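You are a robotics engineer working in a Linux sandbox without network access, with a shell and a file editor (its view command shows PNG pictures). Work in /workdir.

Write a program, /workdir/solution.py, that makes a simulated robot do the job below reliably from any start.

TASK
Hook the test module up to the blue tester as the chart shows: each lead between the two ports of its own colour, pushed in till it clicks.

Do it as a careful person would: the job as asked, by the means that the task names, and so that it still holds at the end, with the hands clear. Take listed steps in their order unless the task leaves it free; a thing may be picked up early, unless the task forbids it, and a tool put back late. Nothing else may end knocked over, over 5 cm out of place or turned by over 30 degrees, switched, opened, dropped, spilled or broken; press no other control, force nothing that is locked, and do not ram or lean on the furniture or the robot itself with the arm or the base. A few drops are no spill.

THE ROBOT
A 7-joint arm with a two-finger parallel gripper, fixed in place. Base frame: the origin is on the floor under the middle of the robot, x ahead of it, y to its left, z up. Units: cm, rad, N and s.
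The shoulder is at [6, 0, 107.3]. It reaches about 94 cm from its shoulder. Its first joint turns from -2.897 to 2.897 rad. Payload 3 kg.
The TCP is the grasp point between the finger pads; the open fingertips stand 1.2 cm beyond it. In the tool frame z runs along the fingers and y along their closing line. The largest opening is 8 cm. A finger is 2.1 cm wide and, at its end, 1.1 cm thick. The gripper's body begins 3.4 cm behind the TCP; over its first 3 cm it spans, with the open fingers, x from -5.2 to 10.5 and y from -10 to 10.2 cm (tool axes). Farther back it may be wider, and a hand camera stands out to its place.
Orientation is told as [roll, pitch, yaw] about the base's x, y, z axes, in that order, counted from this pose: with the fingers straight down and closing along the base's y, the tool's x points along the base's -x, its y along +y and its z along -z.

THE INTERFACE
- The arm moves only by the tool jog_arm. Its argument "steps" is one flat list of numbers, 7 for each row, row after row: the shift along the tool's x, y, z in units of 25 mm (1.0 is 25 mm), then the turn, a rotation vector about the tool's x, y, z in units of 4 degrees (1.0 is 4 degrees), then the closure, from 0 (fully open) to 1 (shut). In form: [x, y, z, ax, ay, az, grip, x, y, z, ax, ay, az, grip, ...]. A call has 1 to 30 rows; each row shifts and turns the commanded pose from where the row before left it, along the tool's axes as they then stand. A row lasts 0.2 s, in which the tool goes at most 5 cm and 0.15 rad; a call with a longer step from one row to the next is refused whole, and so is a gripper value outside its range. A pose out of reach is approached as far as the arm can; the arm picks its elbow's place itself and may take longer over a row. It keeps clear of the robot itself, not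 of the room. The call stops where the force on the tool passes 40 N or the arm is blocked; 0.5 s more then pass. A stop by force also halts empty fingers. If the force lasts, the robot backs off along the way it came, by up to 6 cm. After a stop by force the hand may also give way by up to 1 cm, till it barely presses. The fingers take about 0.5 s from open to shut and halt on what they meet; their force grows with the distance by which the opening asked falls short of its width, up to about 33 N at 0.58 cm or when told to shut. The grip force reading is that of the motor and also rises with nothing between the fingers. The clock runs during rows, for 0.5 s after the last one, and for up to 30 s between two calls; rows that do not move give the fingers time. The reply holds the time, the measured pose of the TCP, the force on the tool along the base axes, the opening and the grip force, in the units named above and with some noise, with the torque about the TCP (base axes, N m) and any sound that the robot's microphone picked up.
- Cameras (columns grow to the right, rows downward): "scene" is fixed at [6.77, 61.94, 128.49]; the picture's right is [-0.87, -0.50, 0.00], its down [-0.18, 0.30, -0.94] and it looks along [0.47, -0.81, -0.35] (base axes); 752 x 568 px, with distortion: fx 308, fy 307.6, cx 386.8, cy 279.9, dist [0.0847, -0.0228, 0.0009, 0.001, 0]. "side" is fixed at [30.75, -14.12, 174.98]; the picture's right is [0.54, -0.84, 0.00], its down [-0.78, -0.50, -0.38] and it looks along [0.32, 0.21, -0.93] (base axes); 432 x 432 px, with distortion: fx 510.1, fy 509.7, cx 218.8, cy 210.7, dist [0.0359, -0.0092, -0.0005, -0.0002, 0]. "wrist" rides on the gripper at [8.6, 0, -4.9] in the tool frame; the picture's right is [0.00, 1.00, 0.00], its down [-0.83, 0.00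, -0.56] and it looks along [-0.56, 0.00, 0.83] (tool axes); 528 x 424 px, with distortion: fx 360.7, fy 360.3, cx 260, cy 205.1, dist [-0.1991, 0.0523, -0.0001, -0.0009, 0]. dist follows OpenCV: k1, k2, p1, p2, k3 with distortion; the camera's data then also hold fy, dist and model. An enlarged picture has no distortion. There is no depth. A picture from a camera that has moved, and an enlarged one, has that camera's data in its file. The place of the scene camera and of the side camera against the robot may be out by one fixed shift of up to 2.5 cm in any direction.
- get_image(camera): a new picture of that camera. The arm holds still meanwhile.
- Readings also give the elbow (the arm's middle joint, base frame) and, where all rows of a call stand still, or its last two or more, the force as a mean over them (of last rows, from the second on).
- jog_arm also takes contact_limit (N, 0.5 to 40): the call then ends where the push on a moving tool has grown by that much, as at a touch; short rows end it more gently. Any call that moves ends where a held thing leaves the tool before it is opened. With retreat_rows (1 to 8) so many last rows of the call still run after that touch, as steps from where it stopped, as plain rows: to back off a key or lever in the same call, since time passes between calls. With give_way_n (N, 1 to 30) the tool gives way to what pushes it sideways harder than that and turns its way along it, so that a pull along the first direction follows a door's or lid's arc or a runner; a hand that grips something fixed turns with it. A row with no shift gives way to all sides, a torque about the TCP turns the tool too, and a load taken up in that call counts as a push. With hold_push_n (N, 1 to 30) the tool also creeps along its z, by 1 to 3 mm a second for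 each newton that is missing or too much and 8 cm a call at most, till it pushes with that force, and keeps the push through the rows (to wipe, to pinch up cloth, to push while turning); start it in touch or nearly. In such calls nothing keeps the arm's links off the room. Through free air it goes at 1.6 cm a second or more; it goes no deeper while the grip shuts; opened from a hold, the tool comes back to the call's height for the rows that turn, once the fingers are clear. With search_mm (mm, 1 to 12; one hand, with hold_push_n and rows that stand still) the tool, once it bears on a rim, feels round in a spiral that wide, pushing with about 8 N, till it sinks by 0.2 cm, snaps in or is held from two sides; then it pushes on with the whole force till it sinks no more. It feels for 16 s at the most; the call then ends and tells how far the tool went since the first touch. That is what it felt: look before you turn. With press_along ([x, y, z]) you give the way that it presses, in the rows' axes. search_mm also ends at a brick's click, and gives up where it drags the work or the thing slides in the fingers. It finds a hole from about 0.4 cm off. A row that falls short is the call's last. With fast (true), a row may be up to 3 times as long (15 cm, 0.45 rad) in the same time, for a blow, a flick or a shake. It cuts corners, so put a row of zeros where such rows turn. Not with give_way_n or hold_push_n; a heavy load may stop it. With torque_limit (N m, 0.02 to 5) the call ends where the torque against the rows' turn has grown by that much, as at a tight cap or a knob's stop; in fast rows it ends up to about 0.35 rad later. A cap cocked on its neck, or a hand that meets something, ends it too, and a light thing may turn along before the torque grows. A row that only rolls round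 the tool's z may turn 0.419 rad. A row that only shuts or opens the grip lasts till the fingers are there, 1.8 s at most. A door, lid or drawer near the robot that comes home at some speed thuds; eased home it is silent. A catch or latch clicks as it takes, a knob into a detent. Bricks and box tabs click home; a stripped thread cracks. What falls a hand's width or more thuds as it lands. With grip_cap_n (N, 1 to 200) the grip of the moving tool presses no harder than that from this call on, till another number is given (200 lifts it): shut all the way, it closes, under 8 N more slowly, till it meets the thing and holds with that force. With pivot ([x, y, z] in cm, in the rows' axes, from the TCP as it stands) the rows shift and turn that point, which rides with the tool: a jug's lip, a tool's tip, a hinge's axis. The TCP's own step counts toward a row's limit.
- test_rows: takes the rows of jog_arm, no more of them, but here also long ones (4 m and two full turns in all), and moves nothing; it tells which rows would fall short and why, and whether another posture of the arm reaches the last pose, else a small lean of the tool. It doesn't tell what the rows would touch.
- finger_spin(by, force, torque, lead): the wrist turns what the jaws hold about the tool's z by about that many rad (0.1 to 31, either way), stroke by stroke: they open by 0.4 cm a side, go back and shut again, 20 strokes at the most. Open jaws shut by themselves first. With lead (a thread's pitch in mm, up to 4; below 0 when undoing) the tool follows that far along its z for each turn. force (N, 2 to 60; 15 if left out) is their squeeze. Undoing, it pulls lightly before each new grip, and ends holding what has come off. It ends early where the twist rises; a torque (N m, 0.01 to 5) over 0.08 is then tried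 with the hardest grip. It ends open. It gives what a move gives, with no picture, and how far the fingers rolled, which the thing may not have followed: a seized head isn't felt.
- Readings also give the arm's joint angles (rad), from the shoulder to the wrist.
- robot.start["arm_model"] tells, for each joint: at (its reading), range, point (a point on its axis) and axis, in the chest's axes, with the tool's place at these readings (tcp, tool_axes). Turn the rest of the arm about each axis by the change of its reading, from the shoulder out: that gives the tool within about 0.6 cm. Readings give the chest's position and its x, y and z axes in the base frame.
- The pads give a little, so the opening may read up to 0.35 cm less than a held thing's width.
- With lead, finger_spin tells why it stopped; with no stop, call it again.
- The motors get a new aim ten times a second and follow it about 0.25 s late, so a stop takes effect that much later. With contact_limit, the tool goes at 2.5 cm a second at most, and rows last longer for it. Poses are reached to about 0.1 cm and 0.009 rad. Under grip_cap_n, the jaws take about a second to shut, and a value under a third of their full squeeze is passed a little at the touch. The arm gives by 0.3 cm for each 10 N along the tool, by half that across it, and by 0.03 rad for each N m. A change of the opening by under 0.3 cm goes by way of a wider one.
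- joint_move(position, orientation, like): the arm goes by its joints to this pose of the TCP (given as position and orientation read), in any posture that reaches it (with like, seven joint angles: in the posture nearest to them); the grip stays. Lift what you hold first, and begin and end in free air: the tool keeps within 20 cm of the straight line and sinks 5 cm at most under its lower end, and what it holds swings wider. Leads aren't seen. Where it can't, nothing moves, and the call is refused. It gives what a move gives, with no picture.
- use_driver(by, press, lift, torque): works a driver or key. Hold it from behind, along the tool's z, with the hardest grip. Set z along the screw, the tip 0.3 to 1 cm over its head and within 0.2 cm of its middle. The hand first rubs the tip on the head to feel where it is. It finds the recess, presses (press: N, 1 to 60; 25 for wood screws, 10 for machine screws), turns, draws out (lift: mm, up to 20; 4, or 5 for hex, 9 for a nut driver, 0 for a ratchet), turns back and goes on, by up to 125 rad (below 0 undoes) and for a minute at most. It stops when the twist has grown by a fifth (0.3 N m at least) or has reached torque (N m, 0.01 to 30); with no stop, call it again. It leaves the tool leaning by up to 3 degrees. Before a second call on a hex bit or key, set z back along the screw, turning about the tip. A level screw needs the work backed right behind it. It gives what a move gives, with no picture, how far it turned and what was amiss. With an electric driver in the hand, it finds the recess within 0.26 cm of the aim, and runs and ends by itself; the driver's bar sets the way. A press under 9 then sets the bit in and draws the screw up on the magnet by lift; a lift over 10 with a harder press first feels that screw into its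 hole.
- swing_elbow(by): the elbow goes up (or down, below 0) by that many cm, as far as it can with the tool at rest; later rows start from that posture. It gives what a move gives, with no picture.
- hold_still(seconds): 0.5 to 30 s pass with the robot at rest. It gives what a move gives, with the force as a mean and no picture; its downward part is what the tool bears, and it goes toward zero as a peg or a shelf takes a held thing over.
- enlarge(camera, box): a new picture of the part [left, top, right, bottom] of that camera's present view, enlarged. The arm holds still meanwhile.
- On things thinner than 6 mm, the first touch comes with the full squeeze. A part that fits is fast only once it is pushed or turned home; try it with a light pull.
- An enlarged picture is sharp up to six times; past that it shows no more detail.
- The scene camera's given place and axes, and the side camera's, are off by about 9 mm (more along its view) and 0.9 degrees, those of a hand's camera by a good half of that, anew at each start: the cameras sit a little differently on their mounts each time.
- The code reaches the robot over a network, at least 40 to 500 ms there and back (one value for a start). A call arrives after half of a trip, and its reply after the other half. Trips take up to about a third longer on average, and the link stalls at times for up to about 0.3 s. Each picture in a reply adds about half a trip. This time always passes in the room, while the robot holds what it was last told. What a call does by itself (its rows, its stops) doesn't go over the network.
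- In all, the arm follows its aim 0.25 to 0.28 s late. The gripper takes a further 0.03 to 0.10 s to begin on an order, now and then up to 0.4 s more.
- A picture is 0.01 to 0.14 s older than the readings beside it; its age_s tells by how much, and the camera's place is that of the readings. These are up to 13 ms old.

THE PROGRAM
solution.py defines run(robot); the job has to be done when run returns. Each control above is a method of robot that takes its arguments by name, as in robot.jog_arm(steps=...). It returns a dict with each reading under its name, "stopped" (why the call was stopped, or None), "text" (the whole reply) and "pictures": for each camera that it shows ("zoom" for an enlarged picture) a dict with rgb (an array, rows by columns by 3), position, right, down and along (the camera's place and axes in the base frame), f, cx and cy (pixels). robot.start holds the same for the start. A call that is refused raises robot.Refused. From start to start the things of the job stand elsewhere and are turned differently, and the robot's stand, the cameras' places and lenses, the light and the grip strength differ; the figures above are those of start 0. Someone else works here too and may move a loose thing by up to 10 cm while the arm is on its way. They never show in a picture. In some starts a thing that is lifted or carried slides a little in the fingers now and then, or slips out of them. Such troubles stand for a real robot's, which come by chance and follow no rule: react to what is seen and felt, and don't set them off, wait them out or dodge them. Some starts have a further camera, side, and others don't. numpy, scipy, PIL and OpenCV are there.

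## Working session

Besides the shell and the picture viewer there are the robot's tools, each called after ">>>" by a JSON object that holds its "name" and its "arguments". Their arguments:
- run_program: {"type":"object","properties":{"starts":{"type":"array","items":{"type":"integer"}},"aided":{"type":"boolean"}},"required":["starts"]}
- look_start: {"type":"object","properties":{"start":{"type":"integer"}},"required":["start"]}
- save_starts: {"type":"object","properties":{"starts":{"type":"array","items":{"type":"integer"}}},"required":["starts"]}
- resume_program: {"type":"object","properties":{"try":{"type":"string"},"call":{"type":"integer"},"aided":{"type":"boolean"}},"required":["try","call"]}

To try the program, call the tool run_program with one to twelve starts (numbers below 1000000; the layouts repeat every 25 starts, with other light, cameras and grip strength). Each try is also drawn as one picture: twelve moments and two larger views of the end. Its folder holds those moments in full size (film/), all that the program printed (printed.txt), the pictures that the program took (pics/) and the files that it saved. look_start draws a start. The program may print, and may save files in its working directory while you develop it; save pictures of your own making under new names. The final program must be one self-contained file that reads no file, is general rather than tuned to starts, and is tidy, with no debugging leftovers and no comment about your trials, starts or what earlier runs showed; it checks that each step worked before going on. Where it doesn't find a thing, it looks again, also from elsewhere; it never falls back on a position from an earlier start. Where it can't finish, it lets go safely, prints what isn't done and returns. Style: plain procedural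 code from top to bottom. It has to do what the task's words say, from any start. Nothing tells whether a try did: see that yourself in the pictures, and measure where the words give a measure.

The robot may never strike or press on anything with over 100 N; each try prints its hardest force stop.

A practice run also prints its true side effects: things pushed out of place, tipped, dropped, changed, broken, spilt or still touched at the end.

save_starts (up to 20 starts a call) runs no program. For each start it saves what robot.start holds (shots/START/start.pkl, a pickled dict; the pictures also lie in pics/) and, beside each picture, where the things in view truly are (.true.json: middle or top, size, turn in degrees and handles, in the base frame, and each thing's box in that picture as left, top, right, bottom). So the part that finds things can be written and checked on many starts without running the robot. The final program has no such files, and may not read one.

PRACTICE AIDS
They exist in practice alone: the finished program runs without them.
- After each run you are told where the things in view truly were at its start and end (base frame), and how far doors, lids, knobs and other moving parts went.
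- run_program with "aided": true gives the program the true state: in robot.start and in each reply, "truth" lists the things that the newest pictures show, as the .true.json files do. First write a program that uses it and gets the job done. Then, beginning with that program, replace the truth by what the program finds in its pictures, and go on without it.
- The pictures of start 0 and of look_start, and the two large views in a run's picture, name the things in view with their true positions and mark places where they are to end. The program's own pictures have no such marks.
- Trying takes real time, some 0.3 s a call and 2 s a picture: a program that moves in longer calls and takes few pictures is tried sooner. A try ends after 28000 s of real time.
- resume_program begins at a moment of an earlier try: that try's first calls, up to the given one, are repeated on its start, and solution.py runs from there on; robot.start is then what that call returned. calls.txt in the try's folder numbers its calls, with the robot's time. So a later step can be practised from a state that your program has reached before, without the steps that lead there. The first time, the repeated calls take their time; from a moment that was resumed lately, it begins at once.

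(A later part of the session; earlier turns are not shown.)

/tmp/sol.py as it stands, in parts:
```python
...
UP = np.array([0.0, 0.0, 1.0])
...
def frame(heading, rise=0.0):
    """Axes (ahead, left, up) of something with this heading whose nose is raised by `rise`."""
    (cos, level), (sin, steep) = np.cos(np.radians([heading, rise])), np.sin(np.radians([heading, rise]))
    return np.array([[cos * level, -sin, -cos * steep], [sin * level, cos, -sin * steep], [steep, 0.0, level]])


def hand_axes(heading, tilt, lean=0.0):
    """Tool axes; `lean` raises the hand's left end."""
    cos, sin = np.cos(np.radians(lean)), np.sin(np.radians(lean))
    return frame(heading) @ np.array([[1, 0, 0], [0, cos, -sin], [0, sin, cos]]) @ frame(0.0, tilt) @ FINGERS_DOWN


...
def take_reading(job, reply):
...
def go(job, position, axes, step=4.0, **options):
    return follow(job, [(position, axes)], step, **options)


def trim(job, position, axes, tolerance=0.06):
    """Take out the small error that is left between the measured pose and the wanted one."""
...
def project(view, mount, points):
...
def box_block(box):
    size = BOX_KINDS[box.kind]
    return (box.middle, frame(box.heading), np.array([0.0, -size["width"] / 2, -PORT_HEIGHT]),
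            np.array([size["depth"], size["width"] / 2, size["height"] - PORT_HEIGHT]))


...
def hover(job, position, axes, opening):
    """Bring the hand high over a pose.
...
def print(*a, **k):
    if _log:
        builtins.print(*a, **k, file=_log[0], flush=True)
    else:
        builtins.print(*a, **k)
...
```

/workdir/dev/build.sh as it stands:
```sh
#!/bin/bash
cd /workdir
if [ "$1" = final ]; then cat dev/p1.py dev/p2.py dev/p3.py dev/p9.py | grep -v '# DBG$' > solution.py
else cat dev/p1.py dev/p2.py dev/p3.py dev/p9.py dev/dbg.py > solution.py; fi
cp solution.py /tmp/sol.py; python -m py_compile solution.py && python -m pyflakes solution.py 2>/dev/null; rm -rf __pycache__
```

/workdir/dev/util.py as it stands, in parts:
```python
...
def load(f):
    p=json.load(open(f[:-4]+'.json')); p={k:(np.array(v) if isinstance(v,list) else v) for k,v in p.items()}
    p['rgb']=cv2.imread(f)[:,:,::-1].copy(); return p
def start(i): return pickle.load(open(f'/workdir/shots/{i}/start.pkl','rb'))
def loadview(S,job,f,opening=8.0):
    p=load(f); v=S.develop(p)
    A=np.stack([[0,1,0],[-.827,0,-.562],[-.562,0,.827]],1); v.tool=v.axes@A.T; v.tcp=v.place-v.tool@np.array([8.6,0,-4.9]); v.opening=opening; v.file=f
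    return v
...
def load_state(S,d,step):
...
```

View /tmp/m.png

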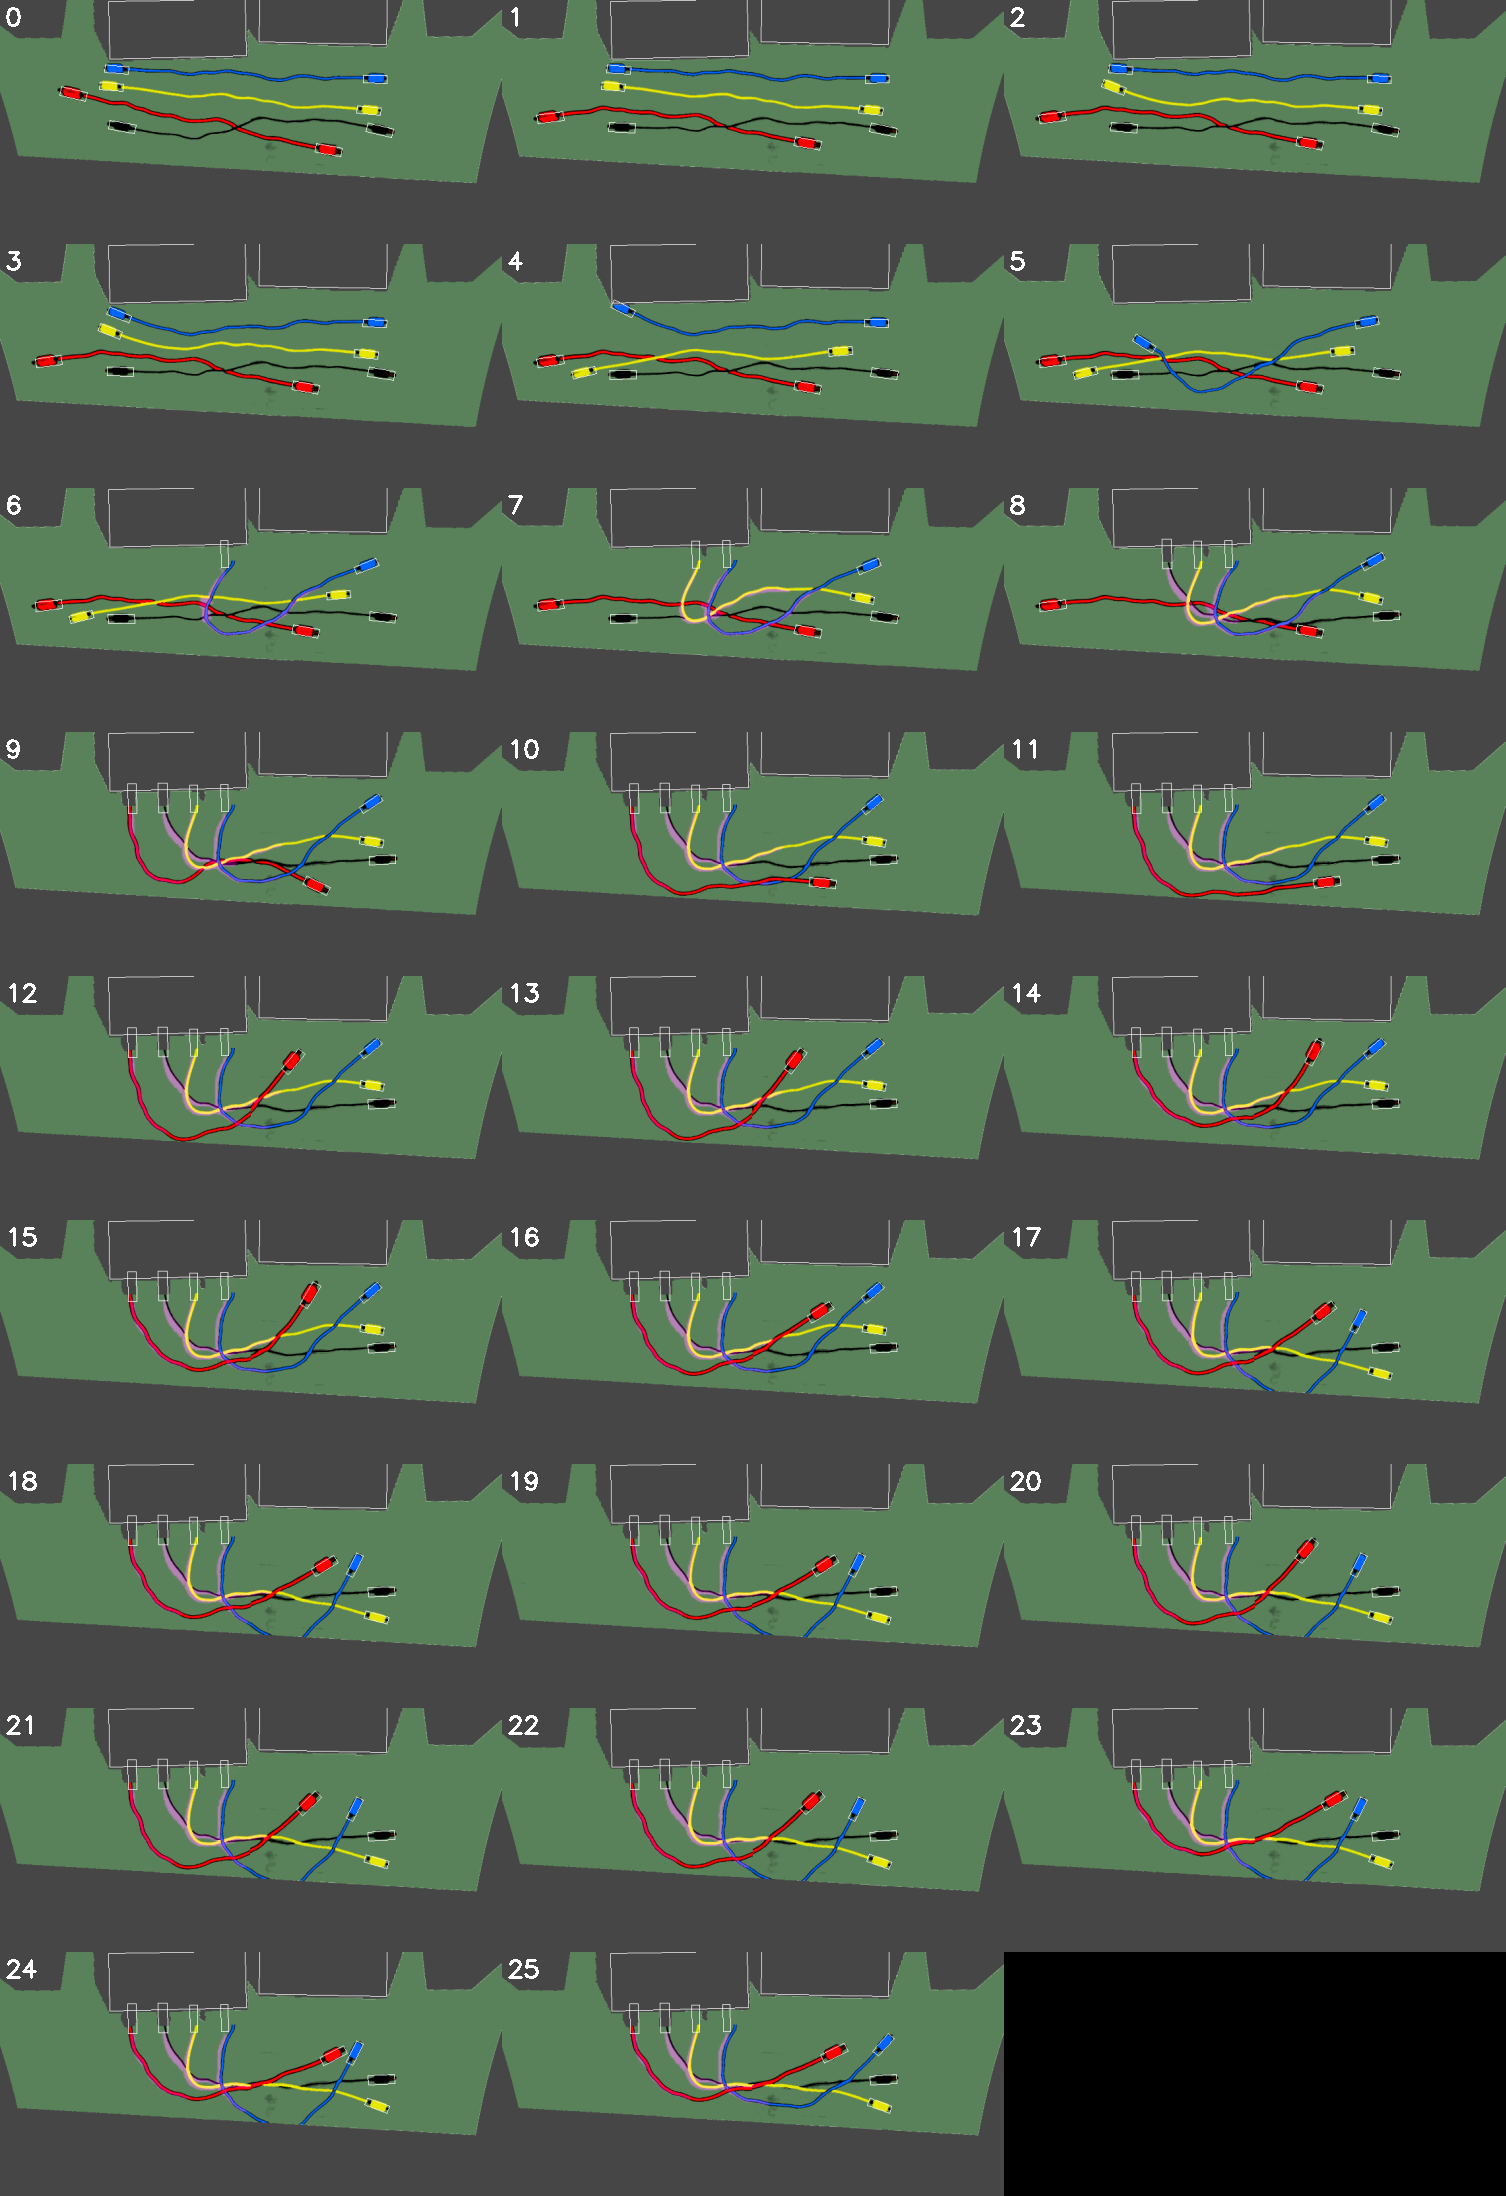

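```bash
cd /workdir; for s in 201 213 216 219 215 202 204 210 211 212 224; do echo == $s; grep -E 'plug_in|push|STOP|failed|search' runs/016_start$s/log.txt | sed -e 's/ t [0-9. /]*$//' | cut -c1-200 | awk '/plug_in/{printf "%s %s-%s:", $1, substr($3,1,1), $4; next} {print}' ; done
```

```text
== 201
5 m-blue:  push True 0.87:0 0.86:2 0.73:3 0.58:5 0.49:6 0.42:10 0.21:9 0.04:7 snaps 1
6 m-yellow:  push False 0.56:4 0.52:5 0.40:9 0.20:8 -0.01:9 snaps 1
7 m-black:  push False 0.76:4 0.55:6 0.49:7 0.42:10 0.32:12 0.05:12 -0.01:12 snaps 1
8 m-red:  push True 1.33:1 1.15:1 1.05:3 0.99:5 0.83:4 0.69:4 0.59:4 0.55:6 0.44:10 0.38:13 0.33:16 0.07:12 snaps 1
9 t-red:  push False 0.66:4 0.61:7 0.55:8 0.43:14 0.34:11 0.13:12 snaps 1
10 t-black:  push False 0.66:3 0.53:5 0.50:7 0.40:9 0.34:13 0.27:15 0.02:12 snaps 1
13 t-blue:  push False 0.70:5 0.53:7 0.48:9 0.25:7 0.20:7 0.05:7 snaps 1
14 t-yellow:  push False 0.57:5 0.48:8 0.44:10 0.16:8 0.07:8 snaps 1
== 213
1 m-blue:  push True 1.09:1  STOP stopped in row 4: it sank and bears again, or is held from two sides; the commanded pose is now the measured one [29.95 54.31 80.05] [ 1.597  0.595 -0.342  2.208  0.579  0.077
  search [-0.16  0.07  0.18] op 1.53 snaps 1
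11 t-red:  push False 0.63:4 0.57:6 0.56:9 0.47:12 0.41:15 0.16:11 snaps 1
12 m-yellow:  push False 0.63:5 0.53:8 0.49:8 0.43:10 0.24:8 0.06:8 snaps 1
14 t-black:  push False 0.58:4 0.48:4 0.35:6 0.30:11 0.24:13 0.19:16 -0.08:12 snaps 1
22 m-black:  push False 0.71:5 0.66:7 0.64:9 0.58:10 0.50:13 0.46:15 0.15:12 snaps 1
23 m-red:  push False 0.61:5 0.56:6 0.50:10 0.38:13 0.34:16 0.09:12 snaps 1
25 t-blue:  push False 0.66:3 0.54:4 0.47:8 0.40:10 0.33:11 0.04:7 snaps 1
== 216
5 m-blue:  push False 0.68:5 0.61:8 0.50:10 0.34:8 0.19:7 snaps 1
7 m-yellow:  push True 0.95:0  STOP stopped in row 4: it sank and bears again, or is held from two sides; the commanded pose is now the measured one [69.85 14.84 79.98] [ 0.517  0.686 -0.241  1.99   0.494  0.18 
  search [-0.02 -0.    0.1 ] op 1.54 snaps 1
8 m-black:  push False 0.64:5 0.53:7 0.48:8 0.41:11 0.36:14 0.17:13 -0.03:12 snaps 1
9 m-red:  push False 0.56:4 0.52:5 0.43:9 0.40:10 0.33:14 0.11:12 -0.07:11 snaps 1
10 t-red:  push False 0.64:4 0.57:6 0.46:8 0.39:12 0.37:13 0.33:15 0.02:13 snaps 1
12 t-black:  push False 0.65:5 0.59:7 0.54:10 0.45:11 0.40:14 0.13:12 snaps 1
16 t-yellow:  push False 0.62:3 0.54:4 0.42:4 0.40:7 0.17:8 0.01:7 snaps 1
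== 219
1 m-blue:  push False 0.64:4 0.56:4 0.45:6 0.32:9 0.18:8 0.02:7 snaps 1
2 m-yellow:  push True 0.84:1 0.72:2 0.58:4 0.49:4 0.39:7 0.34:8 0.28:9 -0.02:8 snaps 1
3 m-black:  push False 0.63:5 0.48:4 0.38:6 0.31:8 0.21:13 0.18:14 -0.05:13 -0.15:12 snaps 1
4 m-red:  push False 0.51:4 0.45:5 0.36:8 0.30:11 0.20:15 0.02:12 -0.13:12 snaps 1
5 t-red:  push False 0.51:5 0.46:6 0.39:9 0.35:11 0.30:13 0.09:11 -0.07:12 snaps 1
6 t-black:  push False 0.66:3 0.50:3 0.44:5 0.38:8 0.30:11 0.18:15 -0.05:13 -0.18:12 snaps 1
8 t-blue:  push True 0.83:0 0.83:3 0.80:8 0.78:10 0.46:7 snaps 1
9 t-yellow:  push False 0.66:3 0.54:5 0.44:8 0.40:10 0.17:7 0.06:8 snaps 1
== 215
0 m-blue:  push False 0.65:6 0.55:8 0.49:12 0.39:13 0.32:18 0.16:18 0.12:22 snaps 1
1 m-yellow:  push True 0.82:-0 0.71:1 0.54:4 0.45:5 0.42:7 0.31:9 0.12:9 0.03:8 snaps 1
2 m-black:  push False 0.68:4 0.62:3 0.50:6 0.44:7 0.35:10 0.28:15 0.03:12 -0.14:11 snaps 1
3 m-red:  push False 0.51:5 0.46:5 0.38:7 0.28:12 0.24:13 0.18:16 -0.08:12 snaps 1
9 t-red:11 t-red:  push False 0.61:8 0.55:10 0.53:12 0.46:14 0.43:15 0.04:12 snaps 1
12 t-black:  push True 1.35:0 1.14:2 1.11:2 1.01:5 0.94:4 0.67:4 0.54:6 0.49:9 0.41:12 0.36:14 0.07:12 snaps 1
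14 t-blue:  push False 0.73:4 0.61:6 0.55:7 0.45:10 0.26:7 0.08:7 snaps 1
15 t-yellow:  push False 0.67:5 0.58:6 0.45:8 0.39:10 0.20:7 0.09:8 snaps 1
== 202
4 m-blue:  push False 0.67:6 0.58:8 0.43:7 0.20:9 snaps 1
5 m-yellow:  push True 1.02:1  STOP stopped in row 4: it sank and bears again, or is held from two sides; the commanded pose is now the measured one [72.27 25.55 79.89] [ 0.923  0.908 -0.565  1.723  0.651  0.396
  search [-0.07  0.08  0.08] op 1.55 snaps 1
6 t-red:  push False 0.62:5 0.54:8 0.45:10 0.43:13 0.37:15 0.08:11 snaps 1
7 m-black:  push False 0.63:5 0.58:8 0.53:10 0.48:13 0.42:15 0.21:12 0.02:14 snaps 1
8 m-red:  push False 0.66:6 0.62:5 0.54:10 0.48:12 0.27:12 0.22:12 0.01:12 snaps 1
12 t-black:  push False 0.65:4 0.54:5 0.44:11 0.42:12 0.34:14 0.12:12 -0.08:12 snaps 1
17 t-yellow:  push False 0.73:3 0.56:5 0.47:8 0.37:10 0.18:8 0.02:8 snaps 1
  STOP stopped in row 1: the force on the tool passed its limit at 40 N (the readings are from after the stop); the commanded pose is now the measured one [59.   18.15 75.27] [ 0.374  0.616 -0.038  2.
== 204
0 m-blue:  push False 0.58:7 0.52:8 0.32:8 0.25:7 snaps 1
2 m-yellow:  push False 0.64:4 0.54:6 0.43:10 0.30:8 0.12:8 snaps 1
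3 m-black:  push True 0.62:1 0.62:5 0.61:9 0.53:12 0.47:12 0.27:13 0.09:11 snaps 1
4 m-red:  push True 1.56:3  STOP stopped in row 4: it sank and bears again, or is held from two sides; the commanded pose is now the measured one [28.42 77.81 79.54] [ 1.655  1.183 -0.538  1.133  0.513  0.684
  search [-0.49  0.04 -0.21] op 1.92 snaps 0
  failed at [0.13 0.08 0.01] None 1.92
5 t-red:  push True 1.49:1 1.47:5 1.29:4 1.11:2 1.00:2 0.95:5 0.79:4 0.58:5 0.49:8 0.45:10 0.38:12 0.32:15 0.16:12 -0.04:12 snaps 1
7 m-red:  push False 0.58:4 0.44:5 0.40:7 0.32:10 0.27:13 0.04:12 -0.09:12 snaps 1
11 t-black:  push False 0.76:7 0.49:4 0.41:7 0.38:8 0.27:9 0.21:13 0.13:16 0.10:18 -0.16:16 snaps 1
13 t-blue:  push False 0.61:4 0.51:7 0.43:9 0.24:7 0.10:8 snaps 1
14 t-yellow:  push False 0.67:2 0.55:5 0.48:7 0.42:9 0.23:8 0.04:8 snaps 1
== 210
5 m-blue:  push True 1.05:1  STOP stopped in row 4: it sank and bears again, or is held from two sides; the commanded pose is now the measured one [31.25 59.82 79.96] [ 1.642  0.717 -0.415  2.005  0.468  0.195
  search [-0.09  0.05  0.04] op 1.54 snaps 1
6 m-yellow:  push False 0.63:5 0.58:7 0.52:8 0.28:7 0.27:8 0.08:9 snaps 1
7 t-red:  push False 0.55:6 0.53:6 0.42:9 0.39:10 0.34:14 0.15:11 0.09:13 -0.11:12 snaps 1
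9 m-black:  push True 0.71:-0 0.71:3 0.65:7 0.60:11 0.54:13 0.52:13 0.31:13 0.15:13 snaps 1
10 m-red:  push False 0.61:5 0.56:7 0.47:8 0.45:12 0.38:15 0.07:12 snaps 1
13 t-black:  push True 0.78:1 0.78:6 0.77:7 0.67:11 0.56:14 0.54:16 0.23:12 snaps 1
14 t-blue:  push False 0.70:4 0.59:4 0.50:8 0.44:9 0.18:8 0.01:8 snaps 1
15 t-yellow:  push False 0.65:4 0.51:6 0.47:7 0.42:8 0.16:9 0.03:9 snaps 1
== 211
2 m-blue:  push True 0.88:0 0.87:2 0.71:3 0.57:6 0.49:6 0.43:8 0.27:8 0.07:7 snaps 1
4 m-yellow:  push False 0.63:6 0.56:8 0.52:10 0.31:7 0.19:8 snaps 1
5 m-black:  push True 1.54:1  STOP stopped in row 4: it sank and bears again, or is held from two sides; the commanded pose is now the measured one [24.01 69.71 79.53] [ 1.848  0.934 -0.559  1.663  0.597  0.447
  search [-0.5   0.02 -0.21] op 1.9 snaps 0
  failed at [-0.03  0.03  0.03] None 1.9
6 t-red:  push False 0.70:5 0.54:4 0.41:6 0.38:10 0.35:11 0.30:15 0.01:12 snaps 1
7 t-black:  push False 0.65:2 0.45:3 0.40:5 0.36:8 0.31:11 0.25:13 0.00:11 -0.11:12 snaps 1
8 t-blue:  push False 0.65:3 0.53:6 0.47:7 0.40:9 0.15:7 0.01:7 snaps 1
9 t-yellow:  push False 0.68:3 0.56:6 0.49:6 0.43:10 0.28:8 0.10:8 snaps 1
12 m-black:  push True 1.52:0  STOP stopped in row 4: it sank and bears again, or is held from two sides; the commanded pose is now the measured one [24.05 69.79 79.61] [ 1.805  0.911 -0.506  1.676  0.513  0.405
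  search [-0.35  0.04 -0.11] op 1.91 snaps 0
  failed at [ 0.06 -0.03  0.04] None 1.91
14 m-black:  push False 0.62:5 0.56:7 0.55:10 0.44:13 0.39:14 0.12:13 snaps 1
15 m-red:  push False 0.77:4 0.62:4 0.56:6 0.44:10 0.39:12 0.34:15 0.17:11 -0.04:12 snaps 1
== 212
1 m-blue:  push False 0.63:4 0.58:6 0.51:9 0.35:9 0.18:9 snaps 1
2 m-yellow:4 m-yellow:  push True 0.95:-0  STOP stopped in row 4: it sank and bears again, or is held from two sides; the commanded pose is now the measured one [39.37 67.7  79.83] [ 1.51   0.963 -0.443  1.534  0.536  0.43
  search [-0.   -0.03  0.04] op 1.52 snaps 1
5 m-black:  push False 0.63:3 0.57:6 0.47:9 0.43:12 0.34:15 0.14:11 0.01:11 snaps 1
6 m-red:  push False 0.72:3 0.57:5 0.48:10 0.44:9 0.37:14 0.31:16 0.01:11 snaps 1
7 t-red:  push False 0.65:5 0.59:8 0.51:11 0.46:12 0.21:11 0.07:11 snaps 1
8 t-black:  push False 0.58:7 0.52:9 0.41:12 0.37:13 0.34:15 0.09:13 snaps 1
11 t-blue:  push False 0.66:4 0.53:6 0.46:9 0.28:8 0.14:6 -0.00:8 snaps 1
== 224
0 m-blue:  push False 0.65:6 0.60:6 0.50:9 0.31:7 0.19:8 snaps 1
1 m-yellow:  push False 0.73:6 0.67:9 0.45:7 0.39:8 0.20:9 snaps 1
2 m-black:  push False 0.71:5 0.59:7 0.56:10 0.47:13 0.30:11 0.17:11 snaps 1
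3 m-red:  push False 0.63:4 0.60:7 0.52:10 0.41:14 0.21:11 0.08:13 snaps 1
4 t-red:  push False 0.64:5 0.53:10 0.50:11 0.45:12 0.38:15 0.09:12 snaps 1
5 t-black:  push False 0.62:4 0.43:5 0.42:5 0.34:8 0.27:11 0.19:13 0.02:11 -0.19:13 snaps 1
6 t-blue:8 t-blue:  push False 0.70:5 0.66:6 0.57:9 0.55:10 0.34:9 0.25:8 snaps 1
  TRAVEL STOP the force on the tool passed its limit at 40 N (the readings are from after the stop); the commanded pose is now the measured one [60.58 43.83 84.56] [61.3 41.7 94.1]
11 t-yellow:  push False 0.70:4 0.50:5 0.42:8 0.39:10 0.23:8 0.04:8 snaps 1
```

```bash
cd /workdir; ls runs/016_start206 | head -70 | tr '\n' ' '; echo; awk '{ if ($0 ~ /5[0-5][0-9]\.[0-9]/) print }' runs/016_start206/calls.txt | head -50 | cut -c1-200; cat dev/trace.py; grep -h -A4 'plug_in tester red' runs/012_start106/log.txt | cut -c1-200; python -c "
import pickle
s=pickle.load(open('shots/6/start.pkl','rb')); print(s['arm_model']['range'])"
```

```text
calls.txt film film.png log.txt map00.png map01.png map02.png map03.png map04.png map05.png map06.png map07.png map08.png map09.png map10.png map11.png map12.png map13.png map14.png map15.png map16.png map17.png map18.png map19.png map20.png map21.png map22.png map23.png map24.png map25.png notes.pkl pics printed.txt solution.py state00.pkl.gz state01.pkl.gz state02.pkl.gz state03.pkl.gz state04.pkl.gz state05.pkl.gz state06.pkl.gz state07.pkl.gz state08.pkl.gz state09.pkl.gz state10.pkl.gz state11.pkl.gz state12.pkl.gz state13.pkl.gz state14.pkl.gz state15.pkl.gz state16.pkl.gz state17.pkl.gz state18.pkl.gz state19.pkl.gz state20.pkl.gz state21.pkl.gz state22.pkl.gz state23.pkl.gz state24.pkl.gz state25.pkl.gz 
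286 501.0 s jog_arm
287 502.0 s jog_arm
288 515.5 s jog_arm
289 517.5 s jog_arm
290 519.5 s jog_arm
291 520.3 s jog_arm
292 521.5 s hold_still
293 521.5 s get_image
294 523.6 s jog_arm
295 524.4 s jog_arm
296 525.2 s jog_arm
297 526.0 s jog_arm
298 526.8 s jog_arm
299 527.6 s jog_arm
300 528.4 s jog_arm
301 545.1 s jog_arm
302 546.5 s jog_arm
303 556.8 s jog_arm


def run(robot):
    import sys; sys.path.insert(0,'/workdir/dev')
    import util, types, gzip
    me=types.SimpleNamespace(**globals())
    old=util.load_state(me,'/workdir/runs/012_start109',5)
    take_reading(old,robot.start); job=old; job.aim=(job.tcp,job.axes)
    model=job.robot.start
    class R:
        start=model; Refused=robot.Refused
        def __getattr__(s,n):
            def f(**k):
                r=getattr(robot,n)(**k)
                if n in('jog_arm','joint_move'): builtins.print(n,np.round(r['position']),np.round(r['joint angles'],2),np.round(k.get('like',[]),2))
                return r
            return f
    job.robot=R()
    a,g=next_move(job); a(job,g)
[[-2.86234, 2.86234], [-1.72788, 1.72788], [-2.86234, 2.86234], [0.10472, 3.03687], [-2.86234, 2.86234], [-0.57596, 3.12414], [-3.64774, 2.07694]]
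```

```bash
cd /workdir; cat /tmp/sol.py > solution.py; cat >> solution.py <<'E'


def run(robot):
    job=SimpleNamespace(robot=robot,grip=1.0,snaps=0)
    take_reading(job,robot.start); job.aim=(job.tcp,job.axes)
    F=frame(47.16); way=F[:,0]; p0=job.tcp; a0=job.axes
    go(job, p0+1.6*way, a0, step=0.3)
    for i in range(14):
        ok=go(job, job.aim[0]+0.15*way, a0)
        print(((job.tcp-p0)@F).round(2), (np.array(job.reply['wrist_force'])@F).round(1), (np.array(job.reply['moment'])@F).round(2), np.degrees(Rotation.from_matrix(job.axes@a0.T).as_rotvec()@F).round(1), job.snaps, ok, job.reply['opening'])
        if job.snaps or not ok: break
    for c in ('wrist','scene'): robot.get_image(camera=c)
E
```

```text
(no output)
```

>>> {"name": "resume_program", "arguments": {"try": "016_start206", "call": 293}}

```text
start 206: the program ran to its end; ended at 520 s after 6 calls; force stops 0; side effects: rig red lead tester is still touched; picture: runs/017_start206/film.png
truly, at the start (base frame, cm): red lead middle [31.1, 55.8, 74.4]; red plug middle [13.5, 79.8, 75.0], turned -134.0 degrees; red plug middle [48.5, 31.7, 75.0], turned -136.0 degrees; black lead middle [38.7, 47.4, 74.6]; black plug middle [16.8, 66.9, 75.0], turned -166.0 degrees; black plug middle [60.2, 27.4, 75.0], turned -147.0 degrees; yellow lead middle [41.1, 53.8, 74.3]; yellow plug middle [21.0, 75.4, 74.8], turned 45.0 degrees; yellow plug middle [61.4, 32.4, 74.8], turned 45.0 degrees; blue lead middle [45.8, 57.1, 74.3]; blue plug middle [24.5, 77.5, 74.8], turned 48.0 degrees; blue plug middle [67.1, 36.7, 74.8], turned 48.0 degrees
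truly, at the end (base frame, cm): red lead middle [32.2, 56.1, 76.3]; red plug middle [27.9, 75.9, 78.8], turned 142.0 degrees; red plug middle [54.3, 57.3, 78.8], turned -41.0 degrees; black lead middle [39.3, 47.6, 75.1]; black plug middle [33.3, 71.4, 78.7], turned 42.0 degrees; black plug middle [60.5, 27.9, 75.0], turned -134.0 degrees; yellow lead middle [38.4, 51.9, 75.6]; yellow plug middle [38.1, 66.4, 78.8], turned 137.0 degrees; yellow plug middle [58.4, 34.6, 74.8], turned -155.0 degrees; blue lead middle [41.3, 50.5, 74.8]; blue plug middle [21.8, 70.6, 74.8], turned 4.0 degrees; blue plug middle [66.4, 35.4, 74.8], turned -119.0 degrees; blue tester middle [68.6, 56.3, 80.5], turned -43.0 degrees; test module middle [41.1, 75.2, 78.4], turned -40.0 degrees; wiring chart middle [78.1, 77.1, 87.3], turned -46.0 degrees
[ 1.3  -0.05 -0.04] [-14.4  -0.1   1.2] [ 0.01  0.08 -0.04] [-0.1  0.5 -0.1] 0 True 1.91
[ 1.33 -0.04 -0.04] [-15.3  -1.4   1.5] [-0.01  0.1  -0.05] [-0.1  0.5 -0.1] 0 True 1.9
[ 1.59 -0.01 -0.06] [-12.4   0.3  -0.1] [-0.02  0.09 -0.03] [-0.1  0.5 -0.1] 1 True 1.9
```

```bash
cd /workdir; ls runs/016_start206/pics | grep png | tr '\n' ' ' | cut -c1-3000; echo; grep -n get_image runs/016_start206/calls.txt | awk '{print $1,$2}' | tr '\n' ';' | cut -c1-2500; python - <<'E'
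import pickle,numpy as np
for n,t,v in pickle.load(open('runs/016_start206/notes.pkl','rb')):
    if n=='held': print(t,v[0],v[1],v[2].round(2),round(v[3],1),v[4].round(2))
E
```

```text
000_scene.png 000_side.png 000_wrist.png 003_wrist.png 007_wrist.png 010_wrist.png 014_wrist.png 017_wrist.png 021_wrist.png 025_wrist.png 030_wrist.png 033_wrist.png 037_wrist.png 041_wrist.png 046_wrist.png 050_wrist.png 055_wrist.png 059_wrist.png 076_wrist.png 079_wrist.png 094_wrist.png 097_wrist.png 113_wrist.png 116_wrist.png 134_wrist.png 137_wrist.png 157_wrist.png 160_wrist.png 165_wrist.png 168_wrist.png 182_wrist.png 196_wrist.png 199_wrist.png 203_wrist.png 207_wrist.png 220_wrist.png 234_wrist.png 237_wrist.png 241_wrist.png 244_wrist.png 255_wrist.png 275_wrist.png 278_wrist.png 283_wrist.png 286_wrist.png 297_wrist.png 311_wrist.png 314_wrist.png 319_wrist.png 322_wrist.png 332_wrist.png 351_wrist.png 354_wrist.png 358_wrist.png 361_wrist.png 374_wrist.png 392_wrist.png 395_wrist.png 400_wrist.png 403_wrist.png 418_wrist.png 422_wrist.png 426_wrist.png 429_wrist.png 440_wrist.png 464_wrist.png 468_wrist.png 472_wrist.png 475_wrist.png 490_wrist.png 493_wrist.png 498_wrist.png 501_wrist.png 514_wrist.png 532_wrist.png 535_wrist.png 539_wrist.png 542_wrist.png 556_wrist.png 559_wrist.png 563_wrist.png 566_wrist.png 580_wrist.png 583_wrist.png 596_wrist.png 599_wrist.png 603_wrist.png 606_wrist.png 615_wrist.png 632_wrist.png 635_wrist.png 640_wrist.png 643_wrist.png 658_wrist.png 661_wrist.png 672_wrist.png 676_wrist.png 680_wrist.png 683_wrist.png 695_wrist.png 714_wrist.png 717_wrist.png 721_wrist.png 724_wrist.png 739_wrist.png 742_wrist.png 756_wrist.png 759_wrist.png 763_wrist.png 766_wrist.png 779_wrist.png 782_wrist.png 787_wrist.png 790_wrist.png 801_wrist.png 

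3:3 2.3;6:6 5.1;9:9 8.1;12:12 11.6;15:15 15.2;18:18 20.1;21:21 24.2;25:25 29.9;28:28 33.8;31:31 38.6;34:34 42.6;38:38 48.8;41:41 52.7;45:45 71.4;48:48 74.0;61:61 99.0;64:64 102.9;76:76 132.9;79:79 136.8;92:92 163.8;95:95 167.8;110:110 208.2;113:113 212.2;130:130 253.8;133:133 257.7;137:137 266.7;140:140 269.1;153:153 299.8;166:166 313.7;169:169 317.6;173:173 326.1;176:176 328.5;188:188 360.0;201:201 373.9;204:204 377.3;208:208 387.0;211:211 389.4;221:221 408.7;240:240 427.1;243:243 430.4;247:247 438.9;250:250 441.5;260:260 468.1;274:274 482.9;277:277 486.2;281:281 495.0;284:284 497.4;293:293 521.5;311:311 569.5;314:314 572.6;318:318 581.9;321:321 584.3;333:333 611.4;350:350 659.0;353:353 662.9;357:357 672.4;360:360 674.8;375:375 703.1;378:378 707.0;382:382 716.1;385:385 718.5;396:396 736.4;419:419 781.9;422:422 785.1;426:426 792.5;429:429 794.9;444:444 819.0;447:447 822.2;451:451 831.7;454:454 834.1;467:467 853.7;484:484 894.9;487:487 898.8;491:491 908.6;494:494 911.0;507:507 933.3;510:510 937.2;514:514 947.0;517:517 949.6;530:530 975.4;533:533 978.6;546:546 1001.6;549:549 1005.5;553:553 1014.5;556:556 1016.9;564:564 1042.8;581:581 1087.2;584:584 1091.1;588:588 1099.5;591:591 1101.9;606:606 1126.1;609:609 1130.0;620:620 1152.4;623:623 1155.7;627:627 1163.6;630:630 1166.0;642:642 1185.7;660:660 1229.1;663:663 1233.0;667:667 1241.3;670:670 1244.5;685:685 1269.0;688:688 1272.9;701:701 1297.4;704:704 1300.5;708:708 1308.8;711:711 1311.3;724:724 1334.8;727:727 1338.7;731:731 1349.9;734:734 1352.3;745:745 1381.2;
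299.8 blue module [-0.06  0.    1.29] 29.9 [42.23 60.29 79.96]
359.9 yellow module [-0.23  0.    1.17] 19.9 [36.85 64.88 79.89]
408.6 black module [-0.27 -0.    1.18] 19.6 [31.06 68.9  79.8 ]
468.0 red module [-0.21  0.    1.04] 20.1 [25.91 73.52 79.74]
521.5 red tester [-0.14 -0.    1.37] 29.8 [52.03 54.87 79.98]
611.4 red tester [-0.12 -0.    1.23] 30.1 [52.06 54.87 79.83]
736.4 red tester [-0.24 -0.    1.27] 30.1 [51.93 54.92 79.88]
853.6 red tester [-0.15  0.    1.34] 30.3 [51.97 54.85 79.87]
1042.8 red tester [-0.09 -0.    1.19] 30.2 [52.1  54.97 79.81]
1185.6 red tester [-0.12  0.    1.23] 29.8 [52.09 54.97 79.86]
1381.1 red tester [-0.21 -0.    1.37] 29.8 [52.01 54.87 79.96]
```

```bash
cd /workdir; python - <<'E'
import cv2,numpy as np
d='runs/016_start206/'
ims=[cv2.imread(d+f'pics/{n}_wrist.png') for n in (297,332,440,514,615,801)]
cv2.imwrite('/tmp/m.png',np.vstack([np.hstack(ims[:3]),np.hstack(ims[3:])]))
E
ls runs/016_start206/film
```

```text
00_0s.png
01_37s.png
02_79s.png
03_132s.png
04_207s.png
05_310s.png
06_438s.png
07_634s.png
08_876s.png
09_1039s.png
10_1217s.png
11_1406s.png
```

View /tmp/m.png

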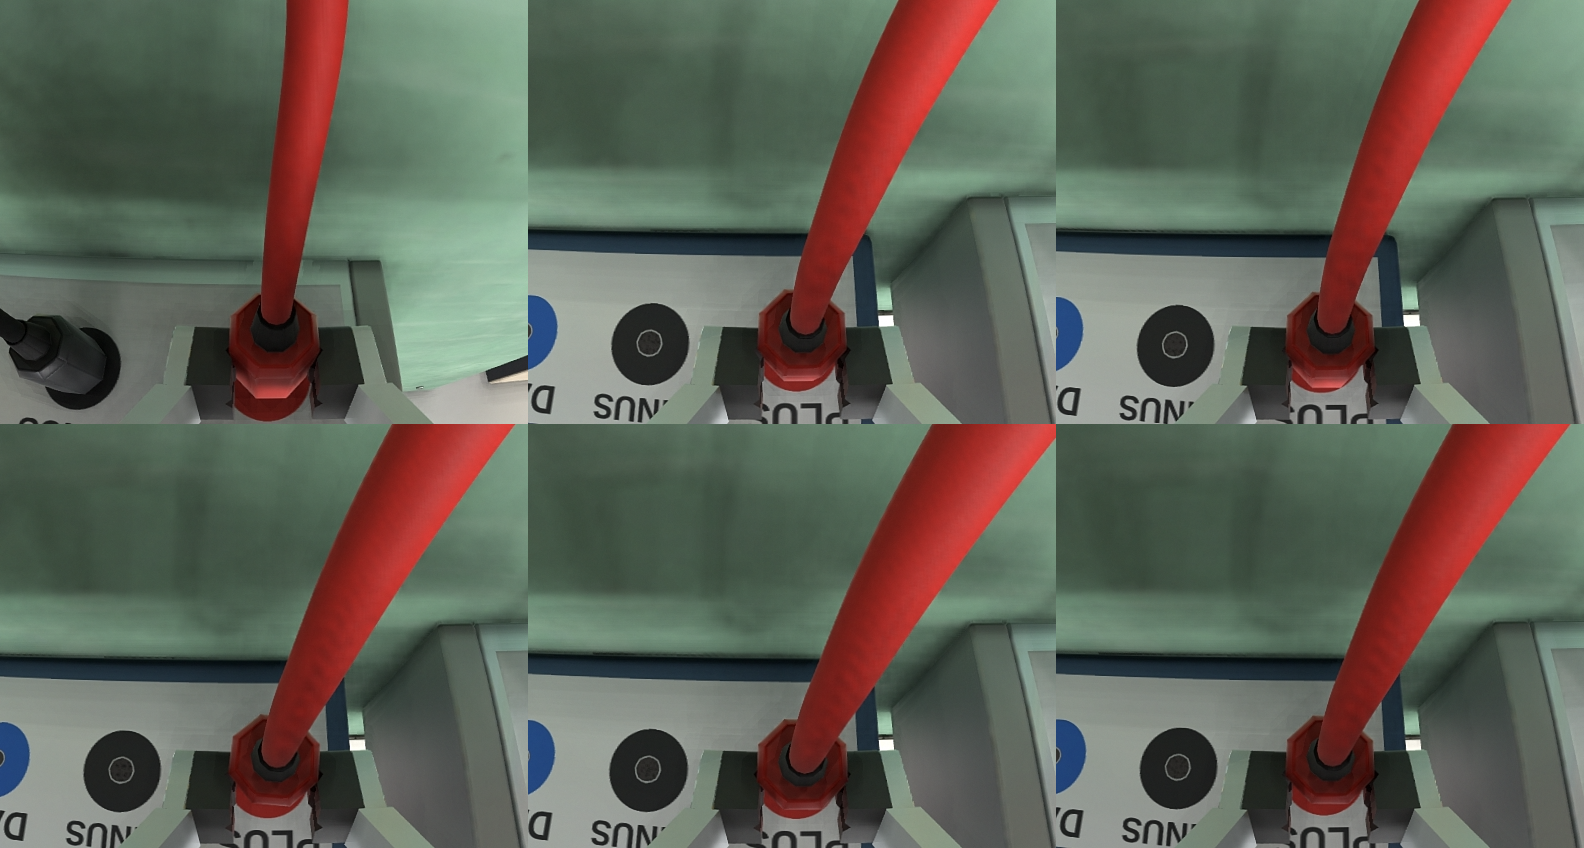

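```bash
cd /workdir; cat /tmp/sol.py > solution.py; cat >> solution.py <<'E'


def run(robot):
    import sys; sys.path.insert(0,'/workdir/dev')
    import util
    job=SimpleNamespace(robot=robot,grip=0.76,snaps=0)
    take_reading(job,robot.start); job.aim=(job.tcp,job.axes)
    F=frame(47.16); way=F[:,0]; p0=np.array([52.03,54.87,79.98]); a0=hand_axes(47.16,30)
    hover(job,p0,a0,1.9); go(job,p0+5*UP,a0,step=2); go(job,p0,a0,step=.5,contact_limit=5); trim(job,p0,a0)
    go(job, p0+1.5*way, a0, step=0.3)
    for i in range(16):
        ok=go(job, job.aim[0]+0.2*way, a0)
        print(((job.tcp-p0)@F).round(2), (np.array(job.reply['wrist_force'])@F).round(1), (np.array(job.reply['moment'])@F).round(2), job.joints.round(1))
        if np.linalg.norm(job.reply['wrist_force'])>14 or not ok: break
    for c in ('scene','side'): robot.get_image(camera=c)
E
```

```text
(no output)
```

>>> {"name": "resume_program", "arguments": {"try": "016_start206", "call": 41}}

```text
start 206: the program ran to its end; ended at 70 s after 17 calls; force stops 0; side effects: rig module is still touched; rig tester is still touched; picture: runs/018_start206/film.png
truly, at the start (base frame, cm): red lead middle [31.1, 55.8, 74.4]; red plug middle [13.5, 79.8, 75.0], turned -134.0 degrees; red plug middle [48.5, 31.7, 75.0], turned -136.0 degrees; black lead middle [38.7, 47.4, 74.6]; black plug middle [16.8, 66.9, 75.0], turned -166.0 degrees; black plug middle [60.2, 27.4, 75.0], turned -147.0 degrees; yellow lead middle [41.1, 53.8, 74.3]; yellow plug middle [21.0, 75.4, 74.8], turned 45.0 degrees; yellow plug middle [61.4, 32.4, 74.8], turned 45.0 degrees; blue lead middle [45.8, 57.1, 74.3]; blue plug middle [24.5, 77.5, 74.8], turned 48.0 degrees; blue plug middle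 [67.1, 36.7, 74.8], turned 48.0 degrees
truly, at the end (base frame, cm): red lead middle [31.1, 55.8, 74.4]; red plug middle [13.5, 79.8, 75.0], turned -134.0 degrees; red plug middle [48.5, 31.7, 75.0], turned -136.0 degrees; black lead middle [38.7, 47.4, 74.6]; black plug middle [16.8, 66.9, 75.0], turned -166.0 degrees; black plug middle [60.2, 27.4, 75.0], turned -147.0 degrees; yellow lead middle [41.1, 53.8, 74.3]; yellow plug middle [21.0, 75.4, 74.8], turned 45.0 degrees; yellow plug middle [61.4, 32.4, 74.8], turned 45.0 degrees; blue lead middle [45.8, 57.1, 74.3]; blue plug middle [24.5, 77.5, 74.8], turned 48.0 degrees; blue plug middle [67.1, 36.7, 74.8], turned 48.0 degrees; blue tester middle [68.6, 56.3, 80.5], turned -43.0 degrees; test module middle [41.1, 75.2, 78.4], turned -40.0 degrees; wiring chart middle [78.1, 77.1, 87.3], turned -46.0 degrees
[ 1.71 -0.06  0.05] [-0.  -0.6 -1. ] [ 0.01 -0.04  0.  ] [ 0.9  0.8 -0.   1.8 -0.1  0.   0.1]
[ 1.87 -0.05  0.05] [-0.1 -0.6  0.9] [0.01 0.02 0.01] [ 0.9  0.8 -0.   1.8 -0.1  0.   0.1]
[ 2.07 -0.01  0.05] [0.4 0.2 0.2] [-0.02 -0.04  0.02] [ 0.9  0.8 -0.   1.8 -0.1  0.   0.1]
[ 2.25 -0.11  0.1 ] [-0.8  0.3  1.3] [ 0.07 -0.03  0.09] [ 0.9  0.8 -0.   1.8 -0.1  0.   0.1]
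[ 2.36 -0.1   0.16] [-3.4  0.3  2.5] [ 0.13 -0.07  0.19] [ 0.9  0.8 -0.   1.8 -0.1  0.   0.1]
[ 2.52 -0.03  0.25] [-6.9 -1.5  2.9] [ 0.2  -0.1   0.35] [ 0.9  0.8 -0.   1.8 -0.1  0.   0.1]
[ 2.67 -0.02  0.31] [-7.7 -1.3  3.8] [ 0.16 -0.22  0.39] [ 0.9  0.8 -0.   1.7 -0.1  0.   0.1]
[ 2.7 -0.   0.3] [-14.8  -3.4   6.4] [ 0.42 -0.43  0.59] [ 0.9  0.8 -0.   1.7 -0.1  0.   0.1]
```

```bash
cd /workdir; dev/build.sh; cat > /tmp/ov.py <<'E'
import sys; sys.path[:0]=['/tmp','/workdir/dev']
import sol as S, util, cv2, numpy as np, itertools
d='/workdir/runs/016_start206'
job=util.load_state(S,d,0)
out=[]
for n in (14,17,21,30,37,41):
    v=util.loadview(S,job,f'{d}/pics/{n:03d}_wrist.png'); im=cv2.resize(cv2.imread(v.file),None,fx=1.25,fy=1.25)
    for b in job.boxes.values():
        c,ax,lo,hi=S.box_block(b); P=np.array(list(itertools.product(*zip(lo,hi))))
        for i,j in itertools.combinations(range(8),2):
            if (P[i]!=P[j]).sum()==1:
                pts=c+np.linspace(P[i],P[j],30)@ax.T; ok=(pts-v.place)@v.axes[:,2]>0.62*np.linalg.norm(pts-v.place,axis=1)
                px=(S.project(v,job.mount,pts[ok])+.5)*1.25-.5
                if len(px)>1: cv2.polylines(im,[(px*16).astype(np.int32)],False,(255,0,255),1,cv2.LINE_AA,4)
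    out.append(im)
cv2.imwrite('/tmp/m.png',np.vstack([np.hstack(out[:3]),np.hstack(out[3:])]))
E
python /tmp/ov.py
```

```text
(no output)
```

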